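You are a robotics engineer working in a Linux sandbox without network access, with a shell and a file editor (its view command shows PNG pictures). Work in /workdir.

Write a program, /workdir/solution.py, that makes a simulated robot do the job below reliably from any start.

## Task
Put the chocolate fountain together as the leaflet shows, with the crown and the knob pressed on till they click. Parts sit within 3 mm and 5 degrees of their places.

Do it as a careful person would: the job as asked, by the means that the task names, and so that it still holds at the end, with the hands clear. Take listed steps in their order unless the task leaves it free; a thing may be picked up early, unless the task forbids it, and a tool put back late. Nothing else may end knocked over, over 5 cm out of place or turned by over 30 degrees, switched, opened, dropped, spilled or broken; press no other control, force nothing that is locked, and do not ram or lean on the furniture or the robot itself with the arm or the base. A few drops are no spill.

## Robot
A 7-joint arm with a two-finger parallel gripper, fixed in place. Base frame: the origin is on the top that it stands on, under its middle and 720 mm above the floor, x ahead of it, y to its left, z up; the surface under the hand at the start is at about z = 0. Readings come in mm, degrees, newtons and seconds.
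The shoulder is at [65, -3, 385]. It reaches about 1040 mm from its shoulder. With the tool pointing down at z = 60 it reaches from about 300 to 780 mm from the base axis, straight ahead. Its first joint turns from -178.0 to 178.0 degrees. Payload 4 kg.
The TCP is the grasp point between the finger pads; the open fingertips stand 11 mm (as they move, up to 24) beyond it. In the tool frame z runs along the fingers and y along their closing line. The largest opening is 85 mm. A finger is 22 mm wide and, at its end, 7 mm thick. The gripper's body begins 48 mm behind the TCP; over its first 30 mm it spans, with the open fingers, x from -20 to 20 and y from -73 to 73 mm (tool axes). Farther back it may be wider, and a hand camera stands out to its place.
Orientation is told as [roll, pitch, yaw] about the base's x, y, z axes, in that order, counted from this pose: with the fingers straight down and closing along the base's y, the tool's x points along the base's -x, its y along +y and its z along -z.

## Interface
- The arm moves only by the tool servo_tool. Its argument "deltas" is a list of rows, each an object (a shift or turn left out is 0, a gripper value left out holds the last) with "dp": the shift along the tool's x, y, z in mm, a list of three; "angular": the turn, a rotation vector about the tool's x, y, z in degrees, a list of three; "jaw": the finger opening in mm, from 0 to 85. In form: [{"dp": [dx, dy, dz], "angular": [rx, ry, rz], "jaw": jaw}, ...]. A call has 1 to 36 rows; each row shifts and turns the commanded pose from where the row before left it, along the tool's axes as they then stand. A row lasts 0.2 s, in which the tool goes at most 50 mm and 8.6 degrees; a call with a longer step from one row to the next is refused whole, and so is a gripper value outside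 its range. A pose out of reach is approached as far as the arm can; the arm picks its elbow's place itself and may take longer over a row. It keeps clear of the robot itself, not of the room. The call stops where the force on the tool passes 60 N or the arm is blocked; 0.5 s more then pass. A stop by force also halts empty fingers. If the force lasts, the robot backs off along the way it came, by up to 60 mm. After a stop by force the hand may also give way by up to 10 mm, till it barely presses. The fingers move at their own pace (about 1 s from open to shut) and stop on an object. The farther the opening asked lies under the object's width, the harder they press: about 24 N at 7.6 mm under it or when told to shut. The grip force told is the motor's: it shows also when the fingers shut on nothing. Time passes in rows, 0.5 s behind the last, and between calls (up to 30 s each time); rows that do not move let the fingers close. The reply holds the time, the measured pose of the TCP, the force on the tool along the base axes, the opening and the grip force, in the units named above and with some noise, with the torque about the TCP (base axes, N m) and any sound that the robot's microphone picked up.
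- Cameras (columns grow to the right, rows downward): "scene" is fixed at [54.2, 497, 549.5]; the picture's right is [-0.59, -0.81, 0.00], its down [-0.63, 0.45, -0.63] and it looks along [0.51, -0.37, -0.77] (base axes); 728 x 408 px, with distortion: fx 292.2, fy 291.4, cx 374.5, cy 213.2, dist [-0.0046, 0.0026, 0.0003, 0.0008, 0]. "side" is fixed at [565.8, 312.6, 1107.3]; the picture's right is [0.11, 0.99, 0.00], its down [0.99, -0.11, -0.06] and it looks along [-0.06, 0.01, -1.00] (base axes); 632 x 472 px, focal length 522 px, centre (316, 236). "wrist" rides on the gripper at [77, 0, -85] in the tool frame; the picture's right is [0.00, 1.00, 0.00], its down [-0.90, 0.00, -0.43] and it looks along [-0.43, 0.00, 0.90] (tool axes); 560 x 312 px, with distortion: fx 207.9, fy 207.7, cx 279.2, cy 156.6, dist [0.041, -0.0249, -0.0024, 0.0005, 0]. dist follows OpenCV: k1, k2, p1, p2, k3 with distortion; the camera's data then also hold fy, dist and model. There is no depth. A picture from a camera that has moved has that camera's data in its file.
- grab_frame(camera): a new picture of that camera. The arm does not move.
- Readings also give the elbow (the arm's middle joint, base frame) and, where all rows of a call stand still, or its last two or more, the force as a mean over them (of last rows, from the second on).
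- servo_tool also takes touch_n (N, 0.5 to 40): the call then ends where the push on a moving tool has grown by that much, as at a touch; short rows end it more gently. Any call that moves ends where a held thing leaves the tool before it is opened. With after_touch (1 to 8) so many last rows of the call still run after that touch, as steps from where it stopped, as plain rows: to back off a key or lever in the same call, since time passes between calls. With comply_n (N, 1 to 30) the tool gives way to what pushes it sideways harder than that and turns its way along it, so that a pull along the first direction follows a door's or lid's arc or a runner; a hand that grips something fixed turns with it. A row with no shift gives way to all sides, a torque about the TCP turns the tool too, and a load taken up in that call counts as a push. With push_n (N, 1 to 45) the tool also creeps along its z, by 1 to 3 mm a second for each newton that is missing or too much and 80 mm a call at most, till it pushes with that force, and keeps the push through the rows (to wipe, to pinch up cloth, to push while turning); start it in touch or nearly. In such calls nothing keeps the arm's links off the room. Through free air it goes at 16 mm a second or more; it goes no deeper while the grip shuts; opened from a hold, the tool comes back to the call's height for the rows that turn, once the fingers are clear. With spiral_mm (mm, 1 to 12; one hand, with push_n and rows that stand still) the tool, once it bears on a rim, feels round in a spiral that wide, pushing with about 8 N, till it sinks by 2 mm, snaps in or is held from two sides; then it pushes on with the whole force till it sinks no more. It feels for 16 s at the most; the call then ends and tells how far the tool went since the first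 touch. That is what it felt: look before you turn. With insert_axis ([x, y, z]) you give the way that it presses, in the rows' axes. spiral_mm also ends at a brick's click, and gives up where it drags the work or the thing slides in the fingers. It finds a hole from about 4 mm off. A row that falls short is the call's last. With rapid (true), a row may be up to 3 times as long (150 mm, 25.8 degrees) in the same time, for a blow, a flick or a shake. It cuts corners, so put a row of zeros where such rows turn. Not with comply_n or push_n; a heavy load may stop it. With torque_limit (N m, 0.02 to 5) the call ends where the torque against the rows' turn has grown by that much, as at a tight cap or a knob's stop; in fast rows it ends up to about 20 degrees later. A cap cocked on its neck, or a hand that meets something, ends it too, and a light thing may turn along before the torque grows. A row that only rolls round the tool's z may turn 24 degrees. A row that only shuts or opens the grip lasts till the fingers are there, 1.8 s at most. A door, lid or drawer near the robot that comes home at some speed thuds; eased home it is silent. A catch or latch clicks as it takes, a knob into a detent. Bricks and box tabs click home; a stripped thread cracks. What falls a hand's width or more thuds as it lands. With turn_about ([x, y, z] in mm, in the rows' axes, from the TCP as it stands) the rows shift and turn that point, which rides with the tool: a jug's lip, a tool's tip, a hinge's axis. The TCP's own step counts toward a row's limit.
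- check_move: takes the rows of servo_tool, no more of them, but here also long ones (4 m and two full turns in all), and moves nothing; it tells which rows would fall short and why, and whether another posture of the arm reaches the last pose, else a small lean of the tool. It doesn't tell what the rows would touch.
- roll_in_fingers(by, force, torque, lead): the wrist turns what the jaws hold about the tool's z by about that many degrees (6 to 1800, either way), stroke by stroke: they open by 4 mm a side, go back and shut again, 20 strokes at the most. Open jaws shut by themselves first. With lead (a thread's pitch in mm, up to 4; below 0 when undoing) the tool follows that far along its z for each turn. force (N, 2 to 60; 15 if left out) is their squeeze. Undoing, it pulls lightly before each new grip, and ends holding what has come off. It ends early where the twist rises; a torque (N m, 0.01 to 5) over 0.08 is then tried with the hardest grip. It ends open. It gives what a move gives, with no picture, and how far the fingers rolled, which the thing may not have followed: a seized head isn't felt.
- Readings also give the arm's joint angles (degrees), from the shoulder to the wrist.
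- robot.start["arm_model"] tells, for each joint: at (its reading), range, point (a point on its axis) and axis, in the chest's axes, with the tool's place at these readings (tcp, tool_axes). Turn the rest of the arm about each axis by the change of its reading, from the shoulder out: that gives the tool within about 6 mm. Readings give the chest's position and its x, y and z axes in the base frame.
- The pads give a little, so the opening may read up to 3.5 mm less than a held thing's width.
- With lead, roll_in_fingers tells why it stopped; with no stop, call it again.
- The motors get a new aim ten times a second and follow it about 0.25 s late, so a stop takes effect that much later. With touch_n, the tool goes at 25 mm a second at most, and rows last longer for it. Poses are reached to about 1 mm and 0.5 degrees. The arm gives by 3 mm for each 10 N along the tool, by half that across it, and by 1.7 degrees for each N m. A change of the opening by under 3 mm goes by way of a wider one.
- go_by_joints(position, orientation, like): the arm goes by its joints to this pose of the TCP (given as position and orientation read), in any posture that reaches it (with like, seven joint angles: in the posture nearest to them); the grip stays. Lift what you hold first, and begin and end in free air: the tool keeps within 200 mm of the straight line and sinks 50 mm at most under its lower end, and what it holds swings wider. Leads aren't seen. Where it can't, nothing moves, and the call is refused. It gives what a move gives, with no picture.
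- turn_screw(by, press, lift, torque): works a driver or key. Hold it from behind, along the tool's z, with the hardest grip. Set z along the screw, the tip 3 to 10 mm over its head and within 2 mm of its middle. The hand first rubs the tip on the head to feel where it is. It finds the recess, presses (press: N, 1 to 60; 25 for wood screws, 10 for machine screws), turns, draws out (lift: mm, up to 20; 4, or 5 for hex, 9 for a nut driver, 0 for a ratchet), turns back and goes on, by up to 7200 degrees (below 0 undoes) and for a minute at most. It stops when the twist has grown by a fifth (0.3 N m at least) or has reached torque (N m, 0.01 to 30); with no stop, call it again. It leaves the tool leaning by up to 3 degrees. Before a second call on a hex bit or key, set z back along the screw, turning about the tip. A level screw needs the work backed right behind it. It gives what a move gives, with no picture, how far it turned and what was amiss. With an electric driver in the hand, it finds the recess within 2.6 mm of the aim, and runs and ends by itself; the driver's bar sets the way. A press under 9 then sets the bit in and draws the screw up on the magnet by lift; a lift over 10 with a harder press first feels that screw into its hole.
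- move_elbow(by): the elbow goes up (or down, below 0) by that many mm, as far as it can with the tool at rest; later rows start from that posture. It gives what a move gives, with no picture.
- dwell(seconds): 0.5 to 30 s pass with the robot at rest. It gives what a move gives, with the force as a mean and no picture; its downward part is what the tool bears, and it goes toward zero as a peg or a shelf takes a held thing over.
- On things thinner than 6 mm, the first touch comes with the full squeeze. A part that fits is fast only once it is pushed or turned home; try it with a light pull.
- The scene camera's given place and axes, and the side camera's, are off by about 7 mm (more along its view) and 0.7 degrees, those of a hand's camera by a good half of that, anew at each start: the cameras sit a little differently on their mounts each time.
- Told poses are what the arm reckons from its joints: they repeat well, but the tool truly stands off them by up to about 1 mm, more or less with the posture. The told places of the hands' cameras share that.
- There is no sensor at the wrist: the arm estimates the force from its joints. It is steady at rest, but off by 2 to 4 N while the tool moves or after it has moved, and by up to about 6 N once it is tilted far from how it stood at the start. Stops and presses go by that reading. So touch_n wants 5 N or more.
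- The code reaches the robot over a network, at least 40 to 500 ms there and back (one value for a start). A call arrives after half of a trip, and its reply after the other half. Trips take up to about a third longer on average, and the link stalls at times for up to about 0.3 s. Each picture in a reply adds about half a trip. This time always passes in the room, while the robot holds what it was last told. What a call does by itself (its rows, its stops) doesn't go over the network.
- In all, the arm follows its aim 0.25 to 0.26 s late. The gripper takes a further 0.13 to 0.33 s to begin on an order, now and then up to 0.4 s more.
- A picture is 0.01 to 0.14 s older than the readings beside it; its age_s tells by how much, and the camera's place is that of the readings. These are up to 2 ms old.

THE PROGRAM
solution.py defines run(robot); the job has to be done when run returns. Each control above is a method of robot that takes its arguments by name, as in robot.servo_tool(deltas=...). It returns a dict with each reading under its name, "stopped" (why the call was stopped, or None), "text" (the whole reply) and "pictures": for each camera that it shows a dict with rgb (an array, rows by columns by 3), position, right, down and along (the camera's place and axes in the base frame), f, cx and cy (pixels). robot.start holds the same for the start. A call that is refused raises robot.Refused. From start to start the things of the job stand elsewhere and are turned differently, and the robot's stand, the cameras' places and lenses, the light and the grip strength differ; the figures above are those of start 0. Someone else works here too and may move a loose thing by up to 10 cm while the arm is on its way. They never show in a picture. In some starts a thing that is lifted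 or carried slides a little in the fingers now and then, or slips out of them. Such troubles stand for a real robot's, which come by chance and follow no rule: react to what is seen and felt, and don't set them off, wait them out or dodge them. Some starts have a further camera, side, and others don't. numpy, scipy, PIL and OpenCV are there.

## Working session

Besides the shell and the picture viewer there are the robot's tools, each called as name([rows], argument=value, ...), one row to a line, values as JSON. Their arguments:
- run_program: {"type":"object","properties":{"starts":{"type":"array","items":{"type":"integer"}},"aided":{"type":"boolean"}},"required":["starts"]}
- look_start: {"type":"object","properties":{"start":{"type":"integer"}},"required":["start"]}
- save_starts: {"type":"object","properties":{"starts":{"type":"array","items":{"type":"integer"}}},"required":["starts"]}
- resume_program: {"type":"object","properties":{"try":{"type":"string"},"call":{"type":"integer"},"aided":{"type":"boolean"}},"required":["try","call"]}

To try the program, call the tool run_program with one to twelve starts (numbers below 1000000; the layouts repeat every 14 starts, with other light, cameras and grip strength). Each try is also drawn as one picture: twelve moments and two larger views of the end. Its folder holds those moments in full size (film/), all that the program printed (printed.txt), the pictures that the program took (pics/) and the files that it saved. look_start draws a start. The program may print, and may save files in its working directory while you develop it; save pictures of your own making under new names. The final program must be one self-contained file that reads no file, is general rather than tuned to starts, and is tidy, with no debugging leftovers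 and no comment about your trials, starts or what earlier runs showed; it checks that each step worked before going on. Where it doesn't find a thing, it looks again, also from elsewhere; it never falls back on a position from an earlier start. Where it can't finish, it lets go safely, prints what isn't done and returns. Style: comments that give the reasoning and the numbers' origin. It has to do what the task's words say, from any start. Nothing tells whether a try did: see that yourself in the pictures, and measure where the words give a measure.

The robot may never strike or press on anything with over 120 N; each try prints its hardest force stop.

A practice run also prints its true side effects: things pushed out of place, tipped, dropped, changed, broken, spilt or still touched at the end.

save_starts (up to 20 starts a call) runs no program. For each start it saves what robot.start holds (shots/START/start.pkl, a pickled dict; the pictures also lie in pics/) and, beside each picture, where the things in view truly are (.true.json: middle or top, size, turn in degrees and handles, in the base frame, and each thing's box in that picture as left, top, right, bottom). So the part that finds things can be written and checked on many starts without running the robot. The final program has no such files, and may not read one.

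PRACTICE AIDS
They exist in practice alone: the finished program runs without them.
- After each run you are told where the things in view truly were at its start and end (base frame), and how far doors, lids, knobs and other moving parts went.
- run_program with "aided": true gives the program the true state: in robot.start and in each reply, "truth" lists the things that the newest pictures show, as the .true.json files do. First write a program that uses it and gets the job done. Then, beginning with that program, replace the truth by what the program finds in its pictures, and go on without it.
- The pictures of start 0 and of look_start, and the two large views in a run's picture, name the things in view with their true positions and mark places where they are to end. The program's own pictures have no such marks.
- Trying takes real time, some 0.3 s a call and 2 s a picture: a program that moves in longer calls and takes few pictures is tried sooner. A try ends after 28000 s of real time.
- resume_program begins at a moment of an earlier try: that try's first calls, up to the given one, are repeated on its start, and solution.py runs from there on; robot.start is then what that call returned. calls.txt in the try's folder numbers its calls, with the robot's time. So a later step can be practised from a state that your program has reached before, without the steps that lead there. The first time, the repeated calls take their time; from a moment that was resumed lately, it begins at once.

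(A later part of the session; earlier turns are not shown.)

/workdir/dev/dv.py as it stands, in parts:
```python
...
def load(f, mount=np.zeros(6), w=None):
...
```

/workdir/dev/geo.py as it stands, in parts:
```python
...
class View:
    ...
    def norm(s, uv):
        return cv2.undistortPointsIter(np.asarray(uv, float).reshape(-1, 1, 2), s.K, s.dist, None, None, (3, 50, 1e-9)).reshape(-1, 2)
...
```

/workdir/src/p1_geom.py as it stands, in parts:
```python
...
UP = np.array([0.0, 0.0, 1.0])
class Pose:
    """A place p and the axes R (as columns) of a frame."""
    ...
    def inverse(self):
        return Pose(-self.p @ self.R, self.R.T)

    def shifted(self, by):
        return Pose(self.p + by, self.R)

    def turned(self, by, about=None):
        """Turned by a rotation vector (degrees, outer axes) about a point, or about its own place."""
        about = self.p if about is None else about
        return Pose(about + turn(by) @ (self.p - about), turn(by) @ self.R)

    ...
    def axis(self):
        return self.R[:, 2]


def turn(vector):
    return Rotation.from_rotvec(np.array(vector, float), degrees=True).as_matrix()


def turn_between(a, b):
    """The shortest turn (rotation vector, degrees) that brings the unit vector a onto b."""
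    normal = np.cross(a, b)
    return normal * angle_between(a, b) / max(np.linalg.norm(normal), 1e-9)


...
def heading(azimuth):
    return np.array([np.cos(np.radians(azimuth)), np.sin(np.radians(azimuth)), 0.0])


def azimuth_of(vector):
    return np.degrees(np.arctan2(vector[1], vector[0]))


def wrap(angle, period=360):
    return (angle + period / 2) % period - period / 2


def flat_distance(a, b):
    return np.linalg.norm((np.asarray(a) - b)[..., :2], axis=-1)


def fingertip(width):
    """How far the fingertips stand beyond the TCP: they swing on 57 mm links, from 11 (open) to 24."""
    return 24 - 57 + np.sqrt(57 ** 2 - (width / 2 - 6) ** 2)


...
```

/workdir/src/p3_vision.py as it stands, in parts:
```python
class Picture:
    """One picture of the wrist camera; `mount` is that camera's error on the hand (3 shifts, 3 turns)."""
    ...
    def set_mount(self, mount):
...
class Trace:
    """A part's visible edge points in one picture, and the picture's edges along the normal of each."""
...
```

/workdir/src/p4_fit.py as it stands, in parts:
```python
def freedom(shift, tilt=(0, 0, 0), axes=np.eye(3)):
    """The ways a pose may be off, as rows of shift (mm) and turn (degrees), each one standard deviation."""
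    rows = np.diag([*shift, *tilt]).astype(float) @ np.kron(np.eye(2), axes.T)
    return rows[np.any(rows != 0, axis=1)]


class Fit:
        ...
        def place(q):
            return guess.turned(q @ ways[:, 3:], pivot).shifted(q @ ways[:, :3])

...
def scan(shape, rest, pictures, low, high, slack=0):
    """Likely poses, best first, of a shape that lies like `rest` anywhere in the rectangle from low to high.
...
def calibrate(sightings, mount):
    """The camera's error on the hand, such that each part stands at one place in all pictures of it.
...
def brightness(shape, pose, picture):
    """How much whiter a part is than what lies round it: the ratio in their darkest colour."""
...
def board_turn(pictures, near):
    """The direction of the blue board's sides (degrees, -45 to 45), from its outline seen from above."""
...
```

```bash
cd /workdir; cat > src/p5_arm.py <<'E'


class Trouble(Exception):
    """A step did not work out; the message says how."""


def hand(azimuth, lean=0):
    """Tool axes with the camera's side toward the azimuth; a lean swings the fingers out under the camera."""
    return turn(UP * azimuth) @ turn([0, -lean, 0]) @ np.diag([1.0, -1.0, -1.0])


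class Arm:
    """Moves, grip and pictures. Each move is reckoned from the measured pose, so errors don't add up."""

    def __init__(self, robot):
        self.robot, self.mount, self.heard = robot, np.zeros(6), ''
        self.read(robot.start)
        self.axes = self.tool.R  # the commanded axes, in which the rows are given

    def read(self, reply):
        self.tool = Pose(reply['position'], Rotation.from_euler('xyz', reply['orientation'], True).as_matrix() @ hand(180))
        self.width, self.stopped = reply['width'], reply.get('stopped')
        self.heard += str(reply.get('heard') or '')

    def rows(self, shift, spin, pace):
        """Rows for a straight move, eased in and out, and the commanded axes after them."""
        full = max(np.linalg.norm(shift) / pace, np.linalg.norm(spin) / 8.0, 0.01)  # a row turns 8.6 degrees at most
        shares = np.r_[0.4, np.ones(int(np.ceil(full - 0.8))), 0.4] if full > 1 else np.ones(1)
        rows, axes = [], self.axes
        for share in shares / shares.sum():
            rows.append({'dp': (share * shift @ axes).tolist(), 'angular': (share * spin @ axes).tolist()})
            axes = turn(share * spin) @ axes
        return rows, axes

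    def step(self, shift, spin=np.zeros(3), pace=40, jaw=None, touch=None):
        """Move by a shift and a turn (base axes), at `pace` mm a row. Tells whether it got to the end."""
        rows, axes = self.rows(np.array(shift, float), spin, pace)
        if jaw is not None:
            rows[0]['jaw'] = jaw
        for first in range(0, len(rows), 36):
            self.read(self.robot.servo_tool(deltas=rows[first:first + 36], **({'touch_n': touch} if touch else {})))
            if self.stopped:
                break
        self.axes = axes
        if np.linalg.norm(turn_from(axes, self.tool.R)) > 2.5:
            self.axes = self.tool.R
        return not self.stopped

    def go(self, goal, **options):
        return self.step(goal.p - self.tool.p, turn_from(self.tool.R, goal.R), **options)

    def reaches(self, poses):
        """Whether the arm can go through these poses in straight lines."""
        rows, last = [], self.tool
        for pose in poses:
            rows.append({'dp': last.inverse()(pose.p).tolist(), 'angular': (turn_from(last.R, pose.R) @ last.R).tolist()})
            last = pose
        return 'would fall short' not in self.robot.check_move(deltas=rows)

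    def swing_to(self, goal):
        """Go there by the joints, into the posture with the elbow up and the wrist untwisted."""
        angles = Rotation.from_matrix(goal.R @ hand(180).T).as_euler('xyz', True)
        bearing = azimuth_of(goal.p - SHOULDER)
        like = [bearing, 25, 0, 100, 0, 45, 0]
        self.read(self.robot.go_by_joints(position=goal.p.tolist(), orientation=angles.tolist(), like=like))
        self.axes = self.tool.R if self.stopped else goal.R

    def grip(self, opening):
        self.read(self.robot.servo_tool(deltas=[{'jaw': opening}]))

    def look(self):
        return Picture(self.robot.grab_frame(camera='wrist')['pictures']['wrist'], self.tool, self.width, self.mount)


def box_points(x, y, z):
    return np.stack(np.meshgrid(*[np.linspace(a, b, int((b - a) / 14) + 2) for a, b in (x, y, z)]), -1).reshape(-1, 3)


SHOULDER = np.array([62.0, 0.0, 385.0])
WRIST = 310.0  # from the TCP back to the wrist joint
CAMERA = Pose([77, 0, -85], np.array([[0, 1, 0], [-0.903, 0, -0.43], [-0.43, 0, 0.903]]).T)
# The hand behind the fingers (tool frame): knuckles, body and wrist, camera, and the boxes on the flange.
HAND_BODY = np.concatenate([box_points((-20, 20), (-73, 73), (-95, -35)), box_points((-45, 45), (-45, 45), (-330, -78)),
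                            box_points((38, 98), (-30, 30), (-125, -84)), box_points((38, 85), (-50, 50), (-180, -125)),
                            box_points((-62, -38), (-30, 30), (-135, -85))])
E
cat >> src/p1_geom.py <<'E'


def turn_from(a, b):
    """The turn (rotation vector, degrees, outer axes) that brings the axes a onto b."""
    return Rotation.from_matrix(b @ a.T).as_rotvec(degrees=True)
E
cat > src/p6_job.py <<'E'


@dataclass
class Step:
    """How one part is taken and put in its place. Lengths in mm."""
    width: float     # the opening that is read with the part in the fingers
    hold: float      # height of the fingertips above the part's underside
    lean: float      # of the hand, in degrees
    guide: str       # the part that shows where this one goes
    seat: float      # height of its underside above the table when it is home
    enters: float    # how far above that it first meets a tight place
    stations: tuple  # heights above the seat at which to stop, look and correct
    clicks: bool = False


STEPS = {
    'basin': Step(25.6, 5, 0, 'base', 60, 25, (45,)),
    'auger': Step(9.6, 143, 0, 'basin', 72, 13, (70, 24)),
    'tower': Step(32.8, 141, 0, 'basin', 64, 10, (190, 150, 25)),
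    'largest tier': Step(55.7, 19, 45, 'tower', 100, 28, (140, 38)),
    'large tier': Step(50.4, 19, 45, 'tower', 128, 28, (112, 38)),
    'small tier': Step(45.6, 19, 45, 'tower', 156, 28, (84, 38)),
    'smallest tier': Step(40.3, 19, 45, 'tower', 184, 30, (70, 40)),
    'crown': Step(52.8, 15, 45, 'tower', 221, 9, (70, 24), clicks=True),
    'knob': Step(25.9, 5, -12, 'base', 30, 10, (90, 22), clicks=True),
}
TABLE = -0.7
SPINDLE = 112.0
CLEAR = 265.0   # nothing on the table is higher than the leaflet
AREA = np.array([240.0, -160.0]), np.array([620.0, 860.0])
WHITE = ('auger', 'knob')


def viewpoint(target, azimuth, lean, distance):
    """The tool pose at which the camera looks at the target from that distance."""
    R = hand(azimuth, lean)
    return Pose(target - R @ CAMERA(UP * distance), R)


class Job:
    def __init__(self, robot):
        self.arm = Arm(robot)
        self.loose = {}     # where the parts that are still to be fitted were last seen
        self.base = None    # the fountain's axis on the table; its x points to the console
        self.built = []
        self.held = None    # the name of the part in the fingers,
        self.in_hand = None  # and its pose in the tool frame
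        self.board = 0.0

    # ------------------------------------------------------------------ what stands where

    def home(self, name):
        """The pose that a part has in the finished fountain."""
        if name == 'base':
            return self.base
        return self.base * Pose([SPINDLE if name == 'knob' else 0, 0, STEPS[name].seat])

    def things(self):
        things = {name: self.home(name) for name in ['base'] * (self.base is not None) + self.built}
        return {**things, **self.loose}

    def others(self, name, near):
        """The shapes and poses that may hide a part near that place."""
        things = {n: p for n, p in self.things().items() if flat_distance(p.p, near) < 220}
        if self.held:
            things[self.held] = self.arm.tool * self.in_hand
        return [(SHAPES[n], p) for n, p in things.items() if n != name]

    def convincing(self, name, fit, least=0.33):
        if fit.quality < least or max(t.share for t in fit.traces) < 0.3:
            return False
        return name not in WHITE or max(brightness(SHAPES[name], fit.pose, t.picture) for t in fit.traces) > 1.3

    def sight(self, name, guess, pictures, spread=3):
        """A loose part's pose near the guess, or None. It stands on a board, on the table or across an edge."""
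        shape, others = SHAPES[name], self.others(name, guess.p)
        fits = [Fit(shape, Pose([*guess.p[:2], z]), pictures, freedom((spread, spread, 0.5)), others) for z in (BOARD, TABLE)]
        fits.append(Fit(shape, guess, pictures, freedom((spread, spread, 4), (3, 3, 0)), others))
        best = max(zip(fits, (0.1, 0.07, 0)), key=lambda pair: pair[0].quality + pair[1])[0]
        return best.pose if self.convincing(name, best) else None

    def search(self, name, pictures, area=AREA):
        """Seek a loose part in the pictures, where no other part is known to stand."""
        shape = SHAPES[name]
        self.loose.pop(name, None)
        found = scan(shape, Pose(UP * BOARD), pictures, *area, slack=1)
        found = [pose for _, pose in found if self.vacant(name, pose)][:5]
        for pose in found:
            views = self.best_views(shape, pose, pictures)
            pose = views and self.sight(name, pose, views)
            if pose:
                self.loose[name] = pose
                return True
        return False

    def vacant(self, name, pose):
        return all(flat_distance(pose.p, p.p) > SHAPES[name].radius + SHAPES[n].radius - 10
                   for n, p in self.things().items() if n != name and (name != 'base' or n in self.loose))

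    @staticmethod
    def best_views(shape, pose, pictures):
        """The two pictures that show the place largest and most completely."""
        worth = [Trace(shape, pose, p, 0).share ** 2 / np.linalg.norm(pose.p - p.camera.p) for p in pictures]
        return [pictures[k] for k in np.argsort(worth)[::-1][:2] if worth[k] > 0.6 * max(worth) > 0]

    def sight_base(self, guess, pictures, any_turn=False):
        """The base's pose near the guess, or None."""
        others = self.others('base', guess.p) if self.base else []
        if any_turn:
            def console(pose):
                traces = [Trace(SHAPES['base'], pose, p, 4, others) for p in pictures]
                return sum(np.sum((t.merit * t.peak)[t.label < 0].max(1, initial=0)) for t in traces)
            guess = max((guess.turned(UP * a) for a in range(0, 360, 4)), key=console)
        fit = Fit(SHAPES['base'], guess, pictures, freedom((3, 3, 0.3), (0, 0, 2.5)), others)
        return fit.pose if fit.quality > 0.33 and fit.count > 15 else None

    def search_base(self, pictures, area=AREA):
        """Seek the fountain by its widest part that shows from above."""
        name = 'basin' if 'basin' in self.built else 'base'
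        height = self.home(name).p[2] if self.built else TABLE
        found = [pose for _, pose in scan(SHAPES[name], Pose(UP * height), pictures, *area, slack=1) if self.vacant('base', pose)]
        before = self.base
        for pose in found[:3]:
            views = self.best_views(SHAPES[name], pose, pictures)
            self.base = Pose([*pose.p[:2], TABLE], before.R if before else np.eye(3))
            fit = Fit(SHAPES[name], pose, views, freedom((3, 3, 0.3)), self.others(name, pose.p))
            if fit.quality > 0.33:
                self.base.p[:2] = fit.pose.p[:2]
                self.base = self.sight_base(self.base, views, any_turn=True) or self.base
                return True
        self.base = before
        return False

    def look_for(self, name, near=None):
        """Find a part that is not where it was: look round its last place, then over the whole table."""
        search = self.search_base if name == 'base' else lambda *args: self.search(name, *args)
        if near is not None:
            area = np.maximum(near[:2] - 140, AREA[0] - 40), np.minimum(near[:2] + 140, AREA[1] + 40)
            pictures = []
            for side in (0, 50, -50):
                pictures.append(self.view(near * [1, 1, 0], side))
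                if search(pictures, area):
                    return
        for side in (30, -30):
            if search([self.view(np.array([430.0, y, 0]), side) for y in (20, 240, 460, 680)]):
                return
        raise Trouble(f'the {name} is nowhere to be seen')

    def view(self, target, side=0):
        """A picture of a place from high above, with the hand turned by `side` from its natural heading."""
        far = flat_distance(target, SHOULDER)
        pose = viewpoint(target, azimuth_of(target - SHOULDER) + side * min(1, 500 / far), np.clip((far - 450) / 10, 10, 35), 380)
        if self.held:  # keep the part upright, and look past it
            pose = Pose(pose.p, hand(azimuth_of(pose.R[:, 0]), STEPS[self.held].lean))
            pose = pose.shifted(pose.R[:, 1] * np.sign(side + 1) * 200)
        self.travel(pose, jaw=None if self.held else 85)
        return self.arm.look()

    def survey(self):
        """Look over the table, learn how the camera sits on the hand, and find all parts."""
        arm = self.arm
        arm.step(UP * max(380 - arm.tool.p[2], 1), jaw=85)  # the hand may start above the leaflet
        views = [((440, 60, 20), 0, 10, 400), ((440, 60, 20), 90, 0, 360), ((400, 360, 40), 45, 10, 340),
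                 ((410, 650, 20), 130, 25, 360), ((410, 650, 20), 60, 30, 360)]
        views = [viewpoint(np.array(target, float), *rest) for target, *rest in views][::-1]
        arm.swing_to(views[0])
        pictures = [arm.look()]
        for pose in views[1:]:
            self.travel(pose)
            pictures.append(arm.look())
        # The large rings can be told apart even before the camera's place is known.
        rings = []
        for name in ('basin', 'largest tier', 'large tier', 'small tier'):
            rings += [(SHAPES[name], pose, pictures) for _, pose in scan(SHAPES[name], Pose(UP * BOARD), pictures, *AREA, slack=4)[:1]]
        self.learn_mount(rings, pictures)
        # Larger parts first: the places they take are then ruled out for the smaller ones.
        for name in ('basin', 'largest tier', 'large tier', 'small tier', 'base', 'tower', 'smallest tier', 'crown', 'knob', 'auger'):
            if not (self.search_base(pictures) if name == 'base' else self.search(name, pictures)):
                self.look_for(name)
        self.board = board_turn(pictures, self.loose['auger'].p)
        # From afar a shift of the camera looks like a turn; close views with the hand turned part the two.
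        basin = self.loose['basin']
        for azimuth in (-75, 15, 105):
            pose = Pose(basin.p + UP * 95, hand(azimuth))
            while self.crowding(pose, 85, 'basin') > 0 and pose.p[2] < CLEAR:
                pose = pose.shifted(UP * 20)
            self.travel(pose)
            self.move(pose)
            pictures.append(arm.look())
        self.learn_mount([(SHAPES[n], p, pictures) for n, p in self.loose.items() if n not in WHITE], pictures)

    def learn_mount(self, sightings, pictures):
        for _ in range(2):
            self.arm.mount, poses, _ = calibrate(sightings, self.arm.mount)
            sightings = [(shape, pose, views) for (shape, _, views), pose in zip(sightings, poses)]
            for picture in pictures:
                picture.set_mount(self.arm.mount)

    # ------------------------------------------------------------------ getting about

    def move(self, goal, **options):
        """A move through free air."""
        if not self.arm.go(goal, **options):
            self.check_hold()
            raise Trouble(f'the arm was stopped: {self.arm.stopped}')
        self.check_hold()

    def check_hold(self):
        if self.held and self.arm.width < STEPS[self.held].width - 5:
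            name, self.held = self.held, None
            self.loose[name] = Pose([*(self.arm.tool * self.in_hand).p[:2], BOARD])
            raise Trouble(f'the {name} slipped out of the fingers')

    def raised(self, pose):
        """The pose, lifted till the hand and what it holds pass over everything."""
        lowest = min(pose(HAND_BODY)[:, 2].min(), pose.p[2] - 25)
        if self.held:
            lowest = min(lowest, (pose * self.in_hand).p[2])
        return pose.shifted(UP * max(CLEAR - 12 - lowest, 0))

    def route(self, goal):
        """Up, across and not down again. The hand turns the way that keeps the last joint off its stops."""
        start, goal = self.raised(self.arm.tool), self.raised(goal)
        headings = []
        for pose in (start, goal):
            bearing = azimuth_of(pose.p - SHOULDER)
            headings.append(bearing + wrap(azimuth_of(-pose.R[:, 1]) - 90 - bearing))
        if abs(headings[1] - headings[0]) < 160:
            return [start, goal]
        return [start, Pose((start.p + goal.p) / 2, turn(UP * (headings[1] - headings[0]) / 2) @ start.R), goal]

    def travel(self, goal, jaw=None):
        for pose in self.route(goal):
            if np.linalg.norm(pose.p - self.arm.tool.p) + np.linalg.norm(turn_from(pose.R, self.arm.tool.R)) > 8 or jaw:
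                self.move(pose, pace=32 if self.held else 48, jaw=jaw if pose.p[2] - self.arm.tool.p[2] < 8 or not np.allclose(pose.R, self.arm.tool.R) else None)

    def crowding(self, pose, opening, but=None):
        """How far the hand comes within 15 mm of the parts and the leaflet: the sum of the squares."""
        y, z = opening / 2, fingertip(opening)
        points = pose(np.concatenate([HAND_BODY, *[box_points((-13, 13), side, (-40, z)) for side in ((y, y + 14), (-y - 14, -y))]]))
        # The leaflet's foot is at most 255 mm ahead of the robot, on its left; it leans back by 1 in 2.
        gaps = [np.max([0.9 * (points[:, 0] - 255 + points[:, 2] / 2), 150 - points[:, 1], points[:, 2] - CLEAR], 0).min()]
        for name, at in self.things().items():
            if name != but:
                r, z = SHAPES[name].section.T
                out = flat_distance(points, at.p)[:, None] - r
                gaps.append(np.maximum(out, points[:, 2:] - at.p[2] - z).min())
        return sum(max(15 - gap, 0) ** 2 for gap in gaps)

    @staticmethod
    def strain(pose):
        """A cost for poses near the end of the arm's reach (735 mm to the wrist) or with the wrist much twisted."""
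        wrist = pose(-UP * WRIST) - SHOULDER
        twist = wrap(azimuth_of(-pose.R[:, 1]) - 90 - azimuth_of(wrist))
        reach = np.linalg.norm(wrist)
        return (max(reach - 690, 330 - reach, 0) / 2) ** 2 + (twist / 25) ** 2 + (max(abs(twist) - 100, 0) / 2) ** 2

    # ------------------------------------------------------------------ taking a part

    @staticmethod
    def grip_pose(name, pose, azimuth):
        step = STEPS[name]
        R = turn(turn_between(UP, pose.axis)) @ hand(azimuth, step.lean)
        # A leaning hand takes the part with the lower corner of its pads.
        return Pose(pose(UP * step.hold) - R @ [-7 * (step.lean > 30), 0, fingertip(step.width)], R)

    def turns(self, name):
        """The turns about the upright that bring a part from the board in line with the base; None for any."""
        need = azimuth_of(self.base.R[:, 0]) - self.board
        return {'auger': wrap(need, 90) + np.array([0, -90, 90]), 'knob': [wrap(need)]}.get(name)

    def placing_cost(self, name, azimuth):
        pose = self.grip_pose(name, self.home(name), azimuth)
        cost = self.crowding(pose, STEPS[name].width + 18, name) + self.strain(pose) + self.strain(pose.shifted(UP * STEPS[name].stations[0]))
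        if name in ('auger', 'knob', 'basin'):  # keep the console in view
            cost += (wrap(azimuth - azimuth_of(self.base.R[:, 0])) / 15) ** 2
        return cost

    def choose_grip(self, name):
        """The heading of the hand that leaves most room, here and at the fountain."""
        def cost(azimuth):
            pose = self.grip_pose(name, self.loose[name], azimuth)
            total = self.crowding(pose, STEPS[name].width + 18, name) + self.strain(pose) + self.strain(self.raised(pose))
            turns = self.turns(name)
            return total if turns is None else total + min(self.placing_cost(name, azimuth + a) for a in turns)

        for azimuth in sorted(range(-150, 210, 10), key=cost)[:12]:
            pose = self.grip_pose(name, self.loose[name], azimuth)
            if self.arm.reaches(self.route(pose) + [pose]):
                return azimuth
        raise Trouble(f'the {name} is out of reach')

    def fetch(self, name):
        """Take a part, and look before each stage that it still stands there."""
        arm, step = self.arm, STEPS[name]
        opening = step.width + 18
        for _ in range(6):
            azimuth = self.choose_grip(name)
            self.travel(self.grip_pose(name, self.loose[name], azimuth), jaw=85)
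            pictures = [arm.look()]
            if self.has_moved(name, pictures) or any(self.has_moved(n, pictures, must_show=False) for n in ('tower', 'auger') if n in self.loose):
                continue
            self.move(self.grip_pose(name, self.loose[name], azimuth).shifted(UP * 50), jaw=opening)
            pictures.append(arm.look())
            if self.has_moved(name, pictures):
                continue
            grip = self.grip_pose(name, self.loose[name], azimuth)
            if not (arm.go(grip.shifted(UP * 12), pace=10, touch=10) and arm.go(grip, pace=5, touch=10)):
                arm.step(UP * 30)
                continue
            pictures.append(arm.look())
            if self.has_moved(name, pictures[1:]):
                continue
            grip = self.grip_pose(name, self.loose[name], azimuth)
            if np.linalg.norm(grip.p - arm.tool.p) > 1.2:
                arm.go(grip, pace=3, touch=10)
            arm.grip(0)
            if abs(arm.width - step.width) > 2.5:
                arm.grip(opening)
                continue
            self.held, self.in_hand = name, arm.tool.inverse() * self.loose.pop(name)
            self.in_hand.p[1] = 0  # the fingers have pushed it to their middle
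            self.move(arm.tool.shifted(UP * 25), pace=8)
            return azimuth
        raise Trouble(f'the {name} could not be gripped')

    def has_moved(self, name, pictures, must_show=True):
        """Measure a loose part again; if it is gone from its place, find it anew and say so."""
        before = self.loose[name]
        if not must_show and Trace(SHAPES[name], before, pictures[-1], 0, self.others(name, before.p)).share < 0.8:
            return False
        pose = self.sight(name, before, pictures[-1:])
        if pose:
            self.loose[name] = len(pictures) > 1 and self.sight(name, pose, pictures, 1) or pose
            return flat_distance(pose.p, before.p) > 8
        self.look_for(name, before.p)
        return True

    # ------------------------------------------------------------------ putting it in its place

    def carrying_pose(self, azimuth, height, offset=np.zeros(3)):
        """The tool pose that holds the part upright, that far above its seat."""
        R = hand(azimuth, STEPS[self.held].lean)
        R = turn(turn_between(R @ self.in_hand.axis, UP)) @ R
        return Pose(self.home(self.held).p + UP * height + offset - R @ self.in_hand.p, R)

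    def measure_held(self, picture):
        """Where the part sits in the fingers now. The pads fix it along their closing line only."""
        name, tool = self.held, picture.tool
        guess, shape = tool * self.in_hand, SHAPES[name]
        pivot, others = guess(UP * (STEPS[name].hold + 4)), self.others(name, guess.p)
        fits = [Fit(shape, guess, [picture], freedom(k * np.array([1, 0.3, 1]), k * np.array([0.25, 1, 0]), tool.R), others, pivot) for k in (1, 4)]
        fit = fits[fits[1].quality > fits[0].quality + 0.05]
        if fit.quality > 0.3:
            self.in_hand = tool.inverse() * fit.pose

    def measure_fountain(self, picture):
        """Where the fountain stands now; False if it isn't seen at its place."""
        name = STEPS[self.held].guide
        if name == 'base':
            pose = self.sight_base(self.base, [picture])
            self.base = pose or self.base
            return pose is not None
        guess = self.home(name)
        fit = Fit(SHAPES[name], guess, [picture], freedom((2, 2, 0.5)), self.others(name, guess.p))
        if fit.quality < 0.3:
            return False
        self.base = self.base.shifted((fit.pose.p - guess.p) * [1, 1, 0])
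        return True

    def line_up(self, azimuth, stations):
        """Come down station by station, looking at the part and its place. False if the fountain has moved."""
        name = self.held
        for k, height in enumerate(stations):
            if not self.arm.go(self.carrying_pose(azimuth, height), pace=25, touch=8 if k else None):
                self.check_hold()
                self.arm.step(UP * 8)
            picture = self.arm.look()
            self.measure_held(picture)
            if not self.measure_fountain(picture) and k == 0 and name != 'basin':
                return False
        return True

    def lower(self, azimuth, offset):
        """Lower the part till it bears on something, and tell how far above its seat that is."""
        arm, step = self.arm, STEPS[self.held]
        free = arm.go(self.carrying_pose(azimuth, step.enters + 5, offset), pace=4, touch=7)
        for height in (3.5, 2):  # joints stick a little: each correction on the way down takes out most of the rest
            goal = self.carrying_pose(azimuth, step.enters + height, offset)
            if free and flat_distance(goal.p, arm.tool.p) > 0.35:
                free = arm.go(goal, touch=7)
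        if free:
            arm.go(self.carrying_pose(azimuth, -6, offset), pace=3, touch=12 if step.clicks else 7)
        self.check_hold()
        return (arm.tool * self.in_hand).p[2] - self.home(self.held).p[2]

    def install(self, taken_at):
        """Bring the held part to its place and let go of it there."""
        arm, name = self.arm, self.held
        step = STEPS[name]
        for _ in range(3):
            turns = self.turns(name)
            azimuth = min(range(-150, 210, 10) if turns is None else [taken_at + a for a in turns], key=lambda a: self.placing_cost(name, a))
            if name == 'basin':  # it hides what is straight under it, so look at the base from beside
                pose = self.carrying_pose(azimuth, 90)
                pose = pose.shifted(pose.R[:, 1] * 200 * -np.sign(pose.R[1, 1]))
                self.travel(pose)
                if not self.measure_fountain(arm.look()):
                    self.look_for('base', self.base.p)
                    continue
            self.travel(self.carrying_pose(azimuth, step.stations[0]))
            if self.line_up(azimuth, step.stations):
                break
            self.look_for('base', self.base.p)
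        else:
            raise Trouble('the fountain is not to be seen from above')
        arm.heard, twist = '', 0
        offsets = [np.zeros(3)] * 2 + [r * heading(azimuth + a) for r in (1, 2) for a in (0, 180, 90, 270)]
        twists = [9, -9, 18, -18, 27, -27, 36, -36, 45]
        while True:
            gap = self.lower(azimuth + twist, offsets[0])
            if gap < 2.5:
                break
            if name == 'auger' and gap < step.enters - 1.5 and twists:  # in the socket's mouth, but not square to it
                twist = twists.pop(0)
            else:
                offsets.pop(0)
            arm.step(UP * (step.stations[-1] - min(gap, step.enters) + 2), pace=6)
            if not offsets:
                raise Trouble(f'the {name} does not go home')
            self.line_up(azimuth + twist, step.stations[-1:])
        arm.step(UP * 2.5)  # take the load off, so that the fingers don't drag the part
        arm.grip(step.width + 18)
        self.held = None
        self.built.append(name)
        self.move(arm.tool.shifted(UP * 60), pace=15)
        self.verify(name)

    def verify(self, name):
        home = self.home(name)
        fit = Fit(SHAPES[name], home, [self.arm.look()], freedom((2, 2, 3), (3, 3, 0)), self.others(name, home.p))
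        return fit

    def run(self):
        self.survey()
        for name in STEPS:
            self.install(self.fetch(name))
        self.move(self.raised(self.arm.tool))


def run(robot):
    Job(robot).run()
E
sed -i '1i from dataclasses import dataclass\n' src/p1_geom.py
cat > dev/tail.py <<'E'


# ---- development logging
import pickle as _pk, time as _tm, traceback as _tb
_LOG = open('log.txt', 'w'); _S = {'truth': {}, 'n': 0, 'pics': 0, 't': 0, 'meta': [], 'last': {}}
_TN = {'base':'chocolate fountain base','basin':'fountain basin','auger':'fountain auger','tower':'fountain tower','largest tier':'largest fountain tier','large tier':'large fountain tier','small tier':'small fountain tier','smallest tier':'smallest fountain tier','crown':'fountain crown','knob':'control knob'}
def _log(*a): print(*a, file=_LOG, flush=True)
def _v(x, k=1): return '[' + ' '.join(f'{a:.{k}f}' for a in np.ravel(x)) + ']'
def _ps(p): return 'None' if not p else _v(p.p) + ' tilt' + _v(np.degrees(p.axis[:2]))
def _tr(n):
    t = _S['truth'].get(_TN[n])
    if not t: return ''
    c = np.array(t['centre'], float)
    if n == 'base': c -= 32 * heading(t['yaw'] - 90)
    return f" TRUE{_v(c[:2])} z{t['foot_top_z']} yaw{t['yaw'] - 90} tilt{t['tilt']}"
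class _Rob:
    def __init__(s, r): s._r = r; s.start = r.start; s.Refused = r.Refused
    def __getattr__(s, k):
        f = getattr(s._r, k)
        def g(**kw):
            _S['n'] += 1; r = f(**kw)
            if 'time_s' in r: _S['t'] = r['time_s']
            if 'position' in r: _S['last'] = r
            if k == 'grab_frame': _S['truth'] = {t['name']: t for t in r.get('truth') or []}
            if r.get('heard'): _log('      HEARD', r['heard'])
            return r
        return g
def _wrap(cls, name, after=None, before=None):
    f = getattr(cls, name)
    def g(self, *a, **k):
        b = before(self, *a, **k) if before else None
        r = f(self, *a, **k)
        if after: after(self, r, b, *a, **k)
        return r
    setattr(cls, name, g)
def _step(s, r, b, shift, spin=np.zeros(3), **k):
    l = _S['last']
    _log(f"  #{_S['n']} t{_S['t']:.0f} step{_v(shift)} {k} p{_v(s.tool.p)} err{_v(s.tool.p - b.p - shift)} {_v(turn_from(turn(spin) @ b.R, s.tool.R))} F{_v(l['contact_force'], 0)} w{s.width}", (s.stopped or '')[:60], _v(l['joint angles'], 0) if np.linalg.norm(shift) > 100 else '')
_wrap(Arm, 'step', _step, lambda s, *a, **k: s.tool)
_wrap(Arm, 'grip', lambda s, r, b, o: _log(f"  #{_S['n']} grip {o} w{s.width} g{_S['last']['gripper_force']} moved{_v(s.tool.p - b.p)} F{_v(_S['last']['contact_force'], 0)}"), lambda s, o: s.tool)
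def _look(s, r, b):
    r.n = _S['n']; _log(f"  #{_S['n']} LOOK")
    j = _S['job']
    _S['meta'].append(dict(n=_S['n'], tool=(s.tool.p, s.tool.R), w=s.width, mount=s.mount, truth=list(_S['truth'].values()), held=j.held, in_hand=j.in_hand and (j.in_hand.p, j.in_hand.R), built=list(j.built), base=j.base and (j.base.p, j.base.R), loose={n: (p.p, p.R) for n, p in j.loose.items()}))
    _pk.dump(_S['meta'], open('meta.pkl', 'wb'))
_wrap(Arm, 'look', _look)
_wrap(Arm, 'reaches', lambda s, r, b, p: r or _log('  NOT IN REACH'))
def _fit(s, r, b, shape, guess, pictures, ways, *a, **k):
    if _S.get('quiet'): return
    n = [n for n, x in SHAPES.items() if x is shape][0]
    _log(f"      fit {n} {[getattr(p, 'n', 0) for p in pictures]} q{s.quality:.2f} n{s.count} sh{max([t.share for t in s.traces] + [0]):.2f} {_ps(s.pose)} d{_v(s.pose.p - guess.p)}" + (f" yaw{azimuth_of(s.pose.R[:, 0]):.1f}" if n == 'base' else '') + _tr(n))
_wrap(Fit, '__init__', _fit)
def _q(v):
    _S['quiet'] = v
_wrap(Job, 'learn_mount', lambda s, r, b, *a: (_q(False), _log('MOUNT', _v(s.arm.mount, 2))), lambda *a: _q(True))
_wrap(Job, 'fetch', lambda s, r, b, n: _log('TAKEN', n, 'az', r, _ps(s.in_hand)), lambda s, n: _log('FETCH', n))
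_wrap(Job, 'look_for', None, lambda s, n, *a: (_log('LOOK_FOR', n), print('look_for', n, _S['n'])))
_wrap(Job, 'measure_held', lambda s, r, b, p: _log('   HELD', _v(s.in_hand.p), 'change', _v(s.in_hand.p - b.p), _v(turn_between(b.axis, s.in_hand.axis))), lambda s, p: s.in_hand)
def _lower(s, r, b, *a):
    _log('   GAP', round(r, 1), 'az', a[0], 'off', _v(a[1]), 'lateral', _v((s.arm.tool * s.in_hand).p[:2] - s.home(s.held).p[:2])); _S.setdefault('gaps', []).append(f'{s.held[:7]} {r:.1f}')
_wrap(Job, 'lower', _lower)
_wrap(Job, '__init__', lambda s, r, b, *a: _S.update(job=s))
_run = run
def run(robot):
    t = _tm.time()
    try: _run(_Rob(robot))
    except Exception: _log(_tb.format_exc()); print(_tb.format_exc()[-600:])
    print(', '.join(_S.get('gaps', [])), f"| calls {_S['n']} sim {_S['t']:.0f} real {_tm.time() - t:.0f}")
E
cat > dev/build.sh <<'E'
cd /workdir; cat $(ls src/p*.py | LC_ALL=C sort) > dev/final.py; if [ "$1" = final ]; then cp dev/final.py solution.py; else cat dev/final.py dev/tail.py > solution.py; fi; python3 -m pyflakes dev/final.py 2>/dev/null; python3 -c "import ast;ast.parse(open('solution.py').read())"; wc -l dev/final.py
E
ls src/p*.py | LC_ALL=C sort; bash dev/build.sh; python3 -c "
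exec(open('/workdir/dev/final.py').read())
print(hand(180).round(2), hand(0,45).round(2), azimuth_of(-hand(30,45)[:,1])-90, azimuth_of(hand(30,45)[:,1]), len(HAND_BODY))"
```

```text
src/p1_geom.py
src/p3_vision.py
src/p3z_shapes.py
src/p4_fit.py
src/p5_arm.py
src/p6_job.py
983 dev/final.py
[[-1.  0.  0.]
 [ 0.  1.  0.]
 [ 0.  0. -1.]] [[ 0.71  0.    0.71]
 [ 0.   -1.    0.  ]
 [ 0.71  0.   -0.71]] 30.000000000000014 -60.00000000000001 2027
```

```bash
cd /workdir; python3 - <<'E'
s=open('src/p6_job.py').read()
i=s.index("        for pose in self.route(goal):"); j=s.index("    def crowding")
s=s[:i]+'''        rise, *across = self.route(goal)
        pace = 32 if self.held else 48
        if rise.p[2] > self.arm.tool.p[2] + 3:
            self.move(rise, pace=pace)
        for pose in across:
            self.move(pose, pace=pace, jaw=jaw)

'''+s[j:]
open('src/p6_job.py','w').write(s)
E
bash dev/build.sh
cat > dev/fake.py <<'E'
# offline smoke test: kinematic robot that returns the nearest recorded picture pose is not possible; just exercise the planners
exec(open('/workdir/dev/final.py').read())
import json,glob,time
TN = {'base':'chocolate fountain base','basin':'fountain basin','auger':'fountain auger','tower':'fountain tower','largest tier':'largest fountain tier','large tier':'large fountain tier','small tier':'small fountain tier','smallest tier':'smallest fountain tier','crown':'fountain crown','knob':'control knob'}
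class R:
    start={'position':[400,300,330],'orientation':[0,0,0],'width':85}
    def check_move(s,deltas): return {}
for s in range(14):
    T={}
    for f in glob.glob(f'/workdir/shots/{s}/pics/*.true.json'):
        for t in json.load(open(f))['things']: T[t['name']]=t
    if any(v not in T for v in TN.values()): print(s,'missing'); continue
    j=Job(R()); t0=time.time()
    for n,v in TN.items():
        c=np.array(T[v]['centre'],float); c[2]=BOARD
        if n=='base': y=T[v]['yaw']-90; j.base=Pose((c-32*heading(y))*[1,1,0],turn(UP*y))
        else: j.loose[n]=Pose(c)
    j.board=T[TN['auger']]['yaw']-90; out=[]
    for n in STEPS:
        a=j.choose_grip(n); p=j.grip_pose(n,j.loose[n],a); c=j.crowding(p,STEPS[n].width+18,n); st=j.strain(p); del j.loose[n]
        tu=j.turns(n); b=min(range(-150,210,10) if tu is None else [a+x for x in tu],key=lambda x:j.placing_cost(n,x))
        out.append(f"{a}({c:.0f},{st:.0f})>{b:.0f}({j.placing_cost(n,b):.0f})"); j.built.append(n)
    print(s,' '.join(out),round(time.time()-t0,1))
E
python3 dev/fake.py
```

```text
986 dev/final.py
0 10(0,55)>20(58) 20(0,0)>11(7) 0(0,0)>50(0) 60(0,0)>0(241) 60(0,0)>0(147) 40(0,1)>0(114) 80(0,0)>0(42) 50(0,7)>0(21) 0(0,0)>-9(6) 1.6
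1 10(0,74)>0(63) 30(0,1)>-3(12) -10(0,0)>50(0) 60(0,0)>10(234) 60(0,0)>10(139) 30(1,2)>10(107) 70(0,0)>10(35) 50(0,7)>20(8) 0(0,0)>-33(14) 1.6
2 10(0,65)>10(60) 20(0,0)>-2(9) 0(0,0)>50(0) 80(0,1)>10(233) 60(0,0)>10(139) 30(0,2)>10(106) 70(0,0)>10(34) 50(0,6)>80(10) 0(0,1)>-22(9) 1.3
3 10(0,102)>20(57) 20(0,0)>7(6) 0(0,0)>50(0) 70(0,0)>10(233) 60(0,0)>10(139) 40(0,1)>10(106) 70(0,0)>10(34) 60(0,9)>80(9) 10(0,0)>-3(5) 1.1
4 10(0,166)>0(63) 30(0,1)>-5(12) 0(0,0)>50(0) 60(60,0)>10(234) 60(0,0)>10(139) 10(0,6)>10(107) 70(0,0)>10(35) 60(0,9)>20(8) 10(0,0)>-25(11) 1.2
5 10(0,55)>10(62) 20(0,0)>0(11) 0(0,0)>50(0) 150(183,19)>20(231) 60(0,0)>20(137) 10(1,6)>20(104) 90(0,1)>20(32) 50(0,7)>20(10) 0(0,0)>-20(10) 1.4
6 10(0,91)>10(60) 20(0,0)>4(9) 0(0,0)>50(0) 60(23,0)>80(227) 60(0,0)>80(133) 10(0,6)>80(101) 70(0,0)>80(28) 50(0,7)>30(5) 0(0,1)>-16(9) 1.5
7 10(0,151)>40(52) 10(0,0)>37(1) 0(0,0)>50(0) 60(0,0)>90(237) 60(0,0)>90(144) 40(0,1)>90(110) 70(0,0)>90(38) 60(0,9)>90(17) 0(0,1)>27(1) 1.5
8 10(0,100)>20(55) 10(0,0)>14(4) 0(0,0)>50(0) 60(0,0)>10(233) 60(0,0)>10(138) 30(0,2)>10(106) 80(0,0)>10(34) 50(0,7)>80(10) 0(0,0)>4(3) 1.0
9 10(0,165)>30(53) 10(0,0)>24(2) 0(0,0)>50(0) 60(0,0)>0(241) 60(0,0)>0(146) 40(0,1)>0(114) 70(0,0)>0(42) 60(0,9)>0(20) 0(0,1)>14(3) 1.0
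10 10(0,56)>30(53) 10(0,0)>23(2) 0(0,0)>40(0) 70(0,0)>80(232) 60(0,0)>80(137) 50(0,0)>80(105) 70(0,0)>10(32) 50(0,7)>10(11) 0(0,1)>13(2) 1.0
11 10(0,211)>20(57) 20(0,0)>17(6) 0(0,0)>50(0) 160(332,86)>90(234) 60(0,0)>90(139) 10(0,6)>90(107) 90(0,1)>90(35) 60(0,9)>90(13) 0(0,1)>-3(5) 1.6
12 10(0,178)>0(63) 30(0,1)>-3(12) -10(0,0)>50(0) 60(8,0)>70(227) 60(0,0)>20(133) 0(0,8)>20(101) 70(0,0)>70(26) 60(0,10)>30(3) 0(0,1)>-33(13) 1.5
13 10(0,174)>20(57) 20(0,0)>10(6) 0(0,0)>50(0) 70(0,0)>0(241) 60(0,0)>0(147) 50(0,0)>0(114) 90(0,1)>0(42) 60(0,10)>0(20) 10(0,0)>0(4) 1.3
```

```bash
cd /workdir; python3 - <<'E'
s=open('src/p6_job.py').read()
s=s.replace("330 - reach, 0)","280 - reach, 0)")
s=s.replace("""        gaps = [np.max([0.9 * (points[:, 0] - 255 + points[:, 2] / 2), 150 - points[:, 1], points[:, 2] - CLEAR], 0).min()]
""","""        gaps = [np.max([0.9 * (points[:, 0] - 255 + points[:, 2] / 2), 150 - points[:, 1], points[:, 2] - CLEAR], 0).min() / 3]
""")
open('src/p6_job.py','w').write(s)
E
bash dev/build.sh; python3 dev/fake.py
```

```text
986 dev/final.py
0 10(0,0)>20(58) 20(0,0)>11(7) 0(0,0)>50(0) 120(0,9)>90(236) 60(0,0)>90(142) 40(0,1)>10(109) 110(4,5)>80(35) 30(1,2)>20(10) 0(0,0)>-9(6) 1.3
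1 10(0,0)>0(63) 30(0,1)>-3(12) -10(0,0)>50(0) 140(0,15)>30(225) 60(0,0)>30(130) 30(1,2)>30(98) 90(0,1)>60(23) 30(1,2)>50(0) 0(0,0)>-33(14) 1.4
2 10(0,0)>10(60) 20(0,0)>-2(9) 0(0,0)>50(0) 130(0,11)>70(226) 60(0,0)>70(131) 30(0,2)>70(99) 100(1,3)>30(25) 40(0,4)>60(2) 0(0,1)>-22(9) 1.3
3 10(0,0)>20(57) 20(0,0)>7(6) 0(0,0)>50(0) 130(0,11)>30(224) 60(0,0)>30(130) 40(0,1)>30(97) 100(2,3)>60(25) 40(1,4)>50(0) 10(0,0)>-3(5) 1.0
4 10(0,0)>0(63) 30(0,1)>-5(12) 0(0,0)>50(0) 150(38,25)>60(224) 60(0,0)>30(130) 10(0,6)>30(98) 100(1,3)>60(23) 40(0,4)>50(0) 10(0,0)>-25(11) 1.1
5 10(0,0)>10(62) 20(0,0)>0(11) 0(0,0)>50(0) 150(183,19)>60(223) 60(0,0)>40(128) 10(1,6)>40(96) 120(12,7)>50(22) 30(1,2)>50(0) 0(0,0)>-20(10) 1.3
6 10(0,0)>10(60) 20(0,0)>4(9) 0(0,0)>50(0) 150(6,29)>50(221) 60(0,0)>50(126) 10(0,6)>50(94) 100(3,3)>50(22) 40(0,4)>50(0) 0(0,1)>-16(9) 1.4
7 10(0,0)>40(52) 10(0,0)>37(1) 0(0,0)>50(0) 120(0,9)>80(232) 60(0,0)>80(137) 40(0,1)>80(105) 100(0,3)>80(33) 40(0,4)>20(8) 0(0,1)>27(1) 1.2
8 10(0,0)>20(55) 10(0,0)>14(4) 0(0,0)>50(0) 140(17,15)>30(224) 60(0,0)>30(131) 30(0,2)>30(97) 110(4,5)>30(25) 40(0,4)>60(2) 0(0,0)>4(3) 1.0
9 10(0,0)>30(53) 10(0,0)>24(2) 0(0,0)>50(0) 110(0,6)>90(237) 60(0,0)>90(142) 40(0,1)>10(108) 90(1,1)>80(35) 40(0,4)>80(11) 0(0,1)>14(3) 1.0
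10 10(0,0)>30(53) 10(0,0)>23(2) 0(0,0)>40(0) 120(1,9)>60(225) 60(0,0)>20(132) 50(0,0)>20(100) 100(0,3)>60(24) 30(1,2)>30(2) 0(0,1)>13(2) 1.4
11 10(0,0)>20(57) 20(0,0)>17(6) 0(0,0)>50(0) 160(332,86)>80(228) 60(0,0)>30(131) 10(0,6)>30(99) 120(8,7)>30(27) 40(0,4)>70(4) 0(0,1)>-3(5) 1.4
12 10(0,0)>0(63) 30(0,1)>-3(12) -10(0,0)>50(0) 60(44,0)>50(221) 60(0,0)>50(126) 0(0,8)>50(94) 90(1,1)>50(22) 40(0,4)>50(0) 0(0,1)>-33(13) 1.1
13 10(0,0)>20(57) 20(0,0)>10(6) 0(0,0)>50(0) 120(0,9)>80(235) 60(0,0)>90(142) 50(0,0)>10(108) 120(10,7)>80(32) 40(1,4)>20(9) 10(0,0)>0(4) 1.2
```

run_program(starts=[0,11,8], aided=true)

```text
start 0: the program ran to its end; ended at 95 s after 40 calls; force stops 0; side effects: cf bowl is still touched; picture: runs/010_start0/film.png
truly, at the start (base frame, mm): chocolate fountain base middle [380.0, 332.0, 43.0], turned 81.0 degrees; fountain basin middle [370.0, 55.0, 27.0], turned 90.0 degrees; fountain auger middle [515.0, 33.0, 92.0], turned 90.0 degrees; fountain tower middle [515.0, -38.0, 92.0], turned 90.0 degrees; largest fountain tier middle [345.0, 573.0, 22.0], turned 97.0 degrees; large fountain tier middle [474.0, 718.0, 22.0], turned 97.0 degrees; small fountain tier middle [491.0, 581.0, 22.0], turned 97.0 degrees; smallest fountain tier middle [324.0, 712.0, 22.0], turned 97.0 degrees; fountain crown middle [515.0, 98.0, 21.0], turned 90.0 degrees; control knob middle [515.0, 165.0, 19.0], turned 90.0 degrees; leaflet middle [106.0, 423.0, 133.0], turned 88.0 degrees; teal drying board middle [408.0, 641.0, 5.0], turned 97.0 degrees
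truly, at the end (base frame, mm): chocolate fountain base middle [380.0, 332.0, 43.0], turned 81.0 degrees; fountain basin middle [347.0, 338.0, 124.0], turned 99.0 degrees; fountain auger middle [515.0, 33.0, 92.0], turned 90.0 degrees; fountain tower middle [515.0, -38.0, 92.0], turned 90.0 degrees; largest fountain tier middle [345.0, 573.0, 22.0], turned 97.0 degrees; large fountain tier middle [474.0, 718.0, 22.0], turned 97.0 degrees; small fountain tier middle [491.0, 581.0, 22.0], turned 97.0 degrees; smallest fountain tier middle [324.0, 712.0, 22.0], turned 97.0 degrees; fountain crown middle [515.0, 98.0, 21.0], turned 90.0 degrees; control knob middle [515.0, 165.0, 19.0], turned 90.0 degrees; leaflet middle [106.0, 423.0, 133.0], turned 88.0 degrees; blue drying board middle [415.0, 55.0, 12.0], turned 90.0 degrees; teal drying board middle [408.0, 641.0, 5.0], turned 97.0 degrees

    self.install(self.fetch(name))
    ~~~~~~~~~~~~^^^^^^^^^^^^^^^^^^
  File "solution.py", line 946, in install
    if self.line_up(azimuth, step.stations):
       ~~~~~~~~~~~~^^^^^^^^^^^^^^^^^^^^^^^^
  File "solution.py", line 913, in line_up
    self.measure_held(picture)
    ~~~~~~~~~~~~~~~~~^^^^^^^^^
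  File "solution.py", line 1018, in g
    r = f(self, *a, **k)
  File "solution.py", line 887, in measure_held
    fit = fits[fits[1].quality > fits[0].quality + 0.05]
          ~~~~^^^^^^^^^^^^^^^^^^^^^^^^^^^^^^^^^^^^^^^^^^
TypeError: list indices must be integers or slices, not numpy.bool

 | calls 40 sim 94 real 109

start 11: the program ran to its end; ended at 82 s after 40 calls; force stops 0; side effects: cf bowl is still touched; picture: runs/010_start11/film.png
truly, at the start (base frame, mm): chocolate fountain base middle [391.0, 375.0, 43.0], turned 87.0 degrees; fountain basin middle [355.0, 57.0, 27.0], turned 90.0 degrees; fountain auger middle [500.0, 36.0, 92.0], turned 90.0 degrees; fountain tower middle [501.0, -35.0, 92.0], turned 90.0 degrees; largest fountain tier middle [337.0, 551.0, 22.0], turned 96.0 degrees; large fountain tier middle [467.0, 694.0, 22.0], turned 96.0 degrees; small fountain tier middle [483.0, 557.0, 22.0], turned 96.0 degrees; smallest fountain tier middle [317.0, 689.0, 22.0], turned 96.0 degrees; fountain crown middle [499.0, 101.0, 21.0], turned 90.0 degrees; control knob middle [499.0, 168.0, 19.0], turned 90.0 degrees; blue drying board middle [400.0, 57.0, 12.0], turned 90.0 degrees
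truly, at the end (base frame, mm): chocolate fountain base middle [391.0, 375.0, 43.0], turned 87.0 degrees; fountain basin middle [359.0, 377.0, 124.0], turned 99.0 degrees; fountain auger middle [500.0, 36.0, 92.0], turned 90.0 degrees; fountain tower middle [501.0, -35.0, 92.0], turned 90.0 degrees; largest fountain tier middle [337.0, 551.0, 22.0], turned 96.0 degrees; large fountain tier middle [467.0, 694.0, 22.0], turned 96.0 degrees; small fountain tier middle [483.0, 557.0, 22.0], turned 96.0 degrees; smallest fountain tier middle [317.0, 689.0, 22.0], turned 96.0 degrees; fountain crown middle [499.0, 101.0, 21.0], turned 90.0 degrees; control knob middle [499.0, 168.0, 19.0], turned 90.0 degrees; leaflet middle [115.0, 456.0, 133.0], turned 96.0 degrees; teal drying board middle [400.0, 618.0, 5.0], turned 96.0 degrees; blue drying board middle [400.0, 57.0, 12.0], turned 90.0 degrees

    self.install(self.fetch(name))
    ~~~~~~~~~~~~^^^^^^^^^^^^^^^^^^
  File "solution.py", line 946, in install
    if self.line_up(azimuth, step.stations):
       ~~~~~~~~~~~~^^^^^^^^^^^^^^^^^^^^^^^^
  File "solution.py", line 913, in line_up
    self.measure_held(picture)
    ~~~~~~~~~~~~~~~~~^^^^^^^^^
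  File "solution.py", line 1018, in g
    r = f(self, *a, **k)
  File "solution.py", line 887, in measure_held
    fit = fits[fits[1].quality > fits[0].quality + 0.05]
          ~~~~^^^^^^^^^^^^^^^^^^^^^^^^^^^^^^^^^^^^^^^^^^
TypeError: list indices must be integers or slices, not numpy.bool

 | calls 40 sim 82 real 101

start 8: the program ran to its end; ended at 91 s after 40 calls; force stops 0; side effects: cf bowl is still touched; picture: runs/010_start8/film.png
truly, at the start (base frame, mm): chocolate fountain base middle [424.0, 361.0, 43.0], turned 94.0 degrees; fountain basin middle [365.0, 53.0, 27.0], turned 90.0 degrees; fountain auger middle [510.0, 32.0, 92.0], turned 90.0 degrees; fountain tower middle [510.0, -39.0, 92.0], turned 90.0 degrees; largest fountain tier middle [335.0, 570.0, 22.0], turned 93.0 degrees; large fountain tier middle [474.0, 705.0, 22.0], turned 93.0 degrees; small fountain tier middle [481.0, 567.0, 22.0], turned 93.0 degrees; smallest fountain tier middle [324.0, 710.0, 22.0], turned 93.0 degrees; fountain crown middle [510.0, 97.0, 21.0], turned 90.0 degrees; control knob middle [510.0, 164.0, 19.0], turned 90.0 degrees; blue drying board middle [410.0, 54.0, 12.0], turned 90.0 degrees
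truly, at the end (base frame, mm): chocolate fountain base middle [424.0, 361.0, 43.0], turned 94.0 degrees; fountain basin middle [391.0, 359.0, 123.0], turned 99.0 degrees; fountain auger middle [510.0, 32.0, 92.0], turned 90.0 degrees; fountain tower middle [510.0, -39.0, 92.0], turned 90.0 degrees; largest fountain tier middle [335.0, 570.0, 22.0], turned 93.0 degrees; large fountain tier middle [474.0, 705.0, 22.0], turned 93.0 degrees; small fountain tier middle [481.0, 567.0, 22.0], turned 93.0 degrees; smallest fountain tier middle [324.0, 710.0, 22.0], turned 93.0 degrees; fountain crown middle [510.0, 97.0, 21.0], turned 90.0 degrees; control knob middle [510.0, 164.0, 19.0], turned 90.0 degrees; leaflet middle [109.0, 409.0, 133.0], turned 92.0 degrees; teal drying board middle [403.0, 633.0, 5.0], turned 93.0 degrees; blue drying board middle [410.0, 54.0, 12.0], turned 90.0 degrees

    self.install(self.fetch(name))
    ~~~~~~~~~~~~^^^^^^^^^^^^^^^^^^
  File "solution.py", line 946, in install
    if self.line_up(azimuth, step.stations):
       ~~~~~~~~~~~~^^^^^^^^^^^^^^^^^^^^^^^^
  File "solution.py", line 913, in line_up
    self.measure_held(picture)
    ~~~~~~~~~~~~~~~~~^^^^^^^^^
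  File "solution.py", line 1018, in g
    r = f(self, *a, **k)
  File "solution.py", line 887, in measure_held
    fit = fits[fits[1].quality > fits[0].quality + 0.05]
          ~~~~^^^^^^^^^^^^^^^^^^^^^^^^^^^^^^^^^^^^^^^^^^
TypeError: list indices must be integers or slices, not numpy.bool

 | calls 40 sim 90 real 106
```

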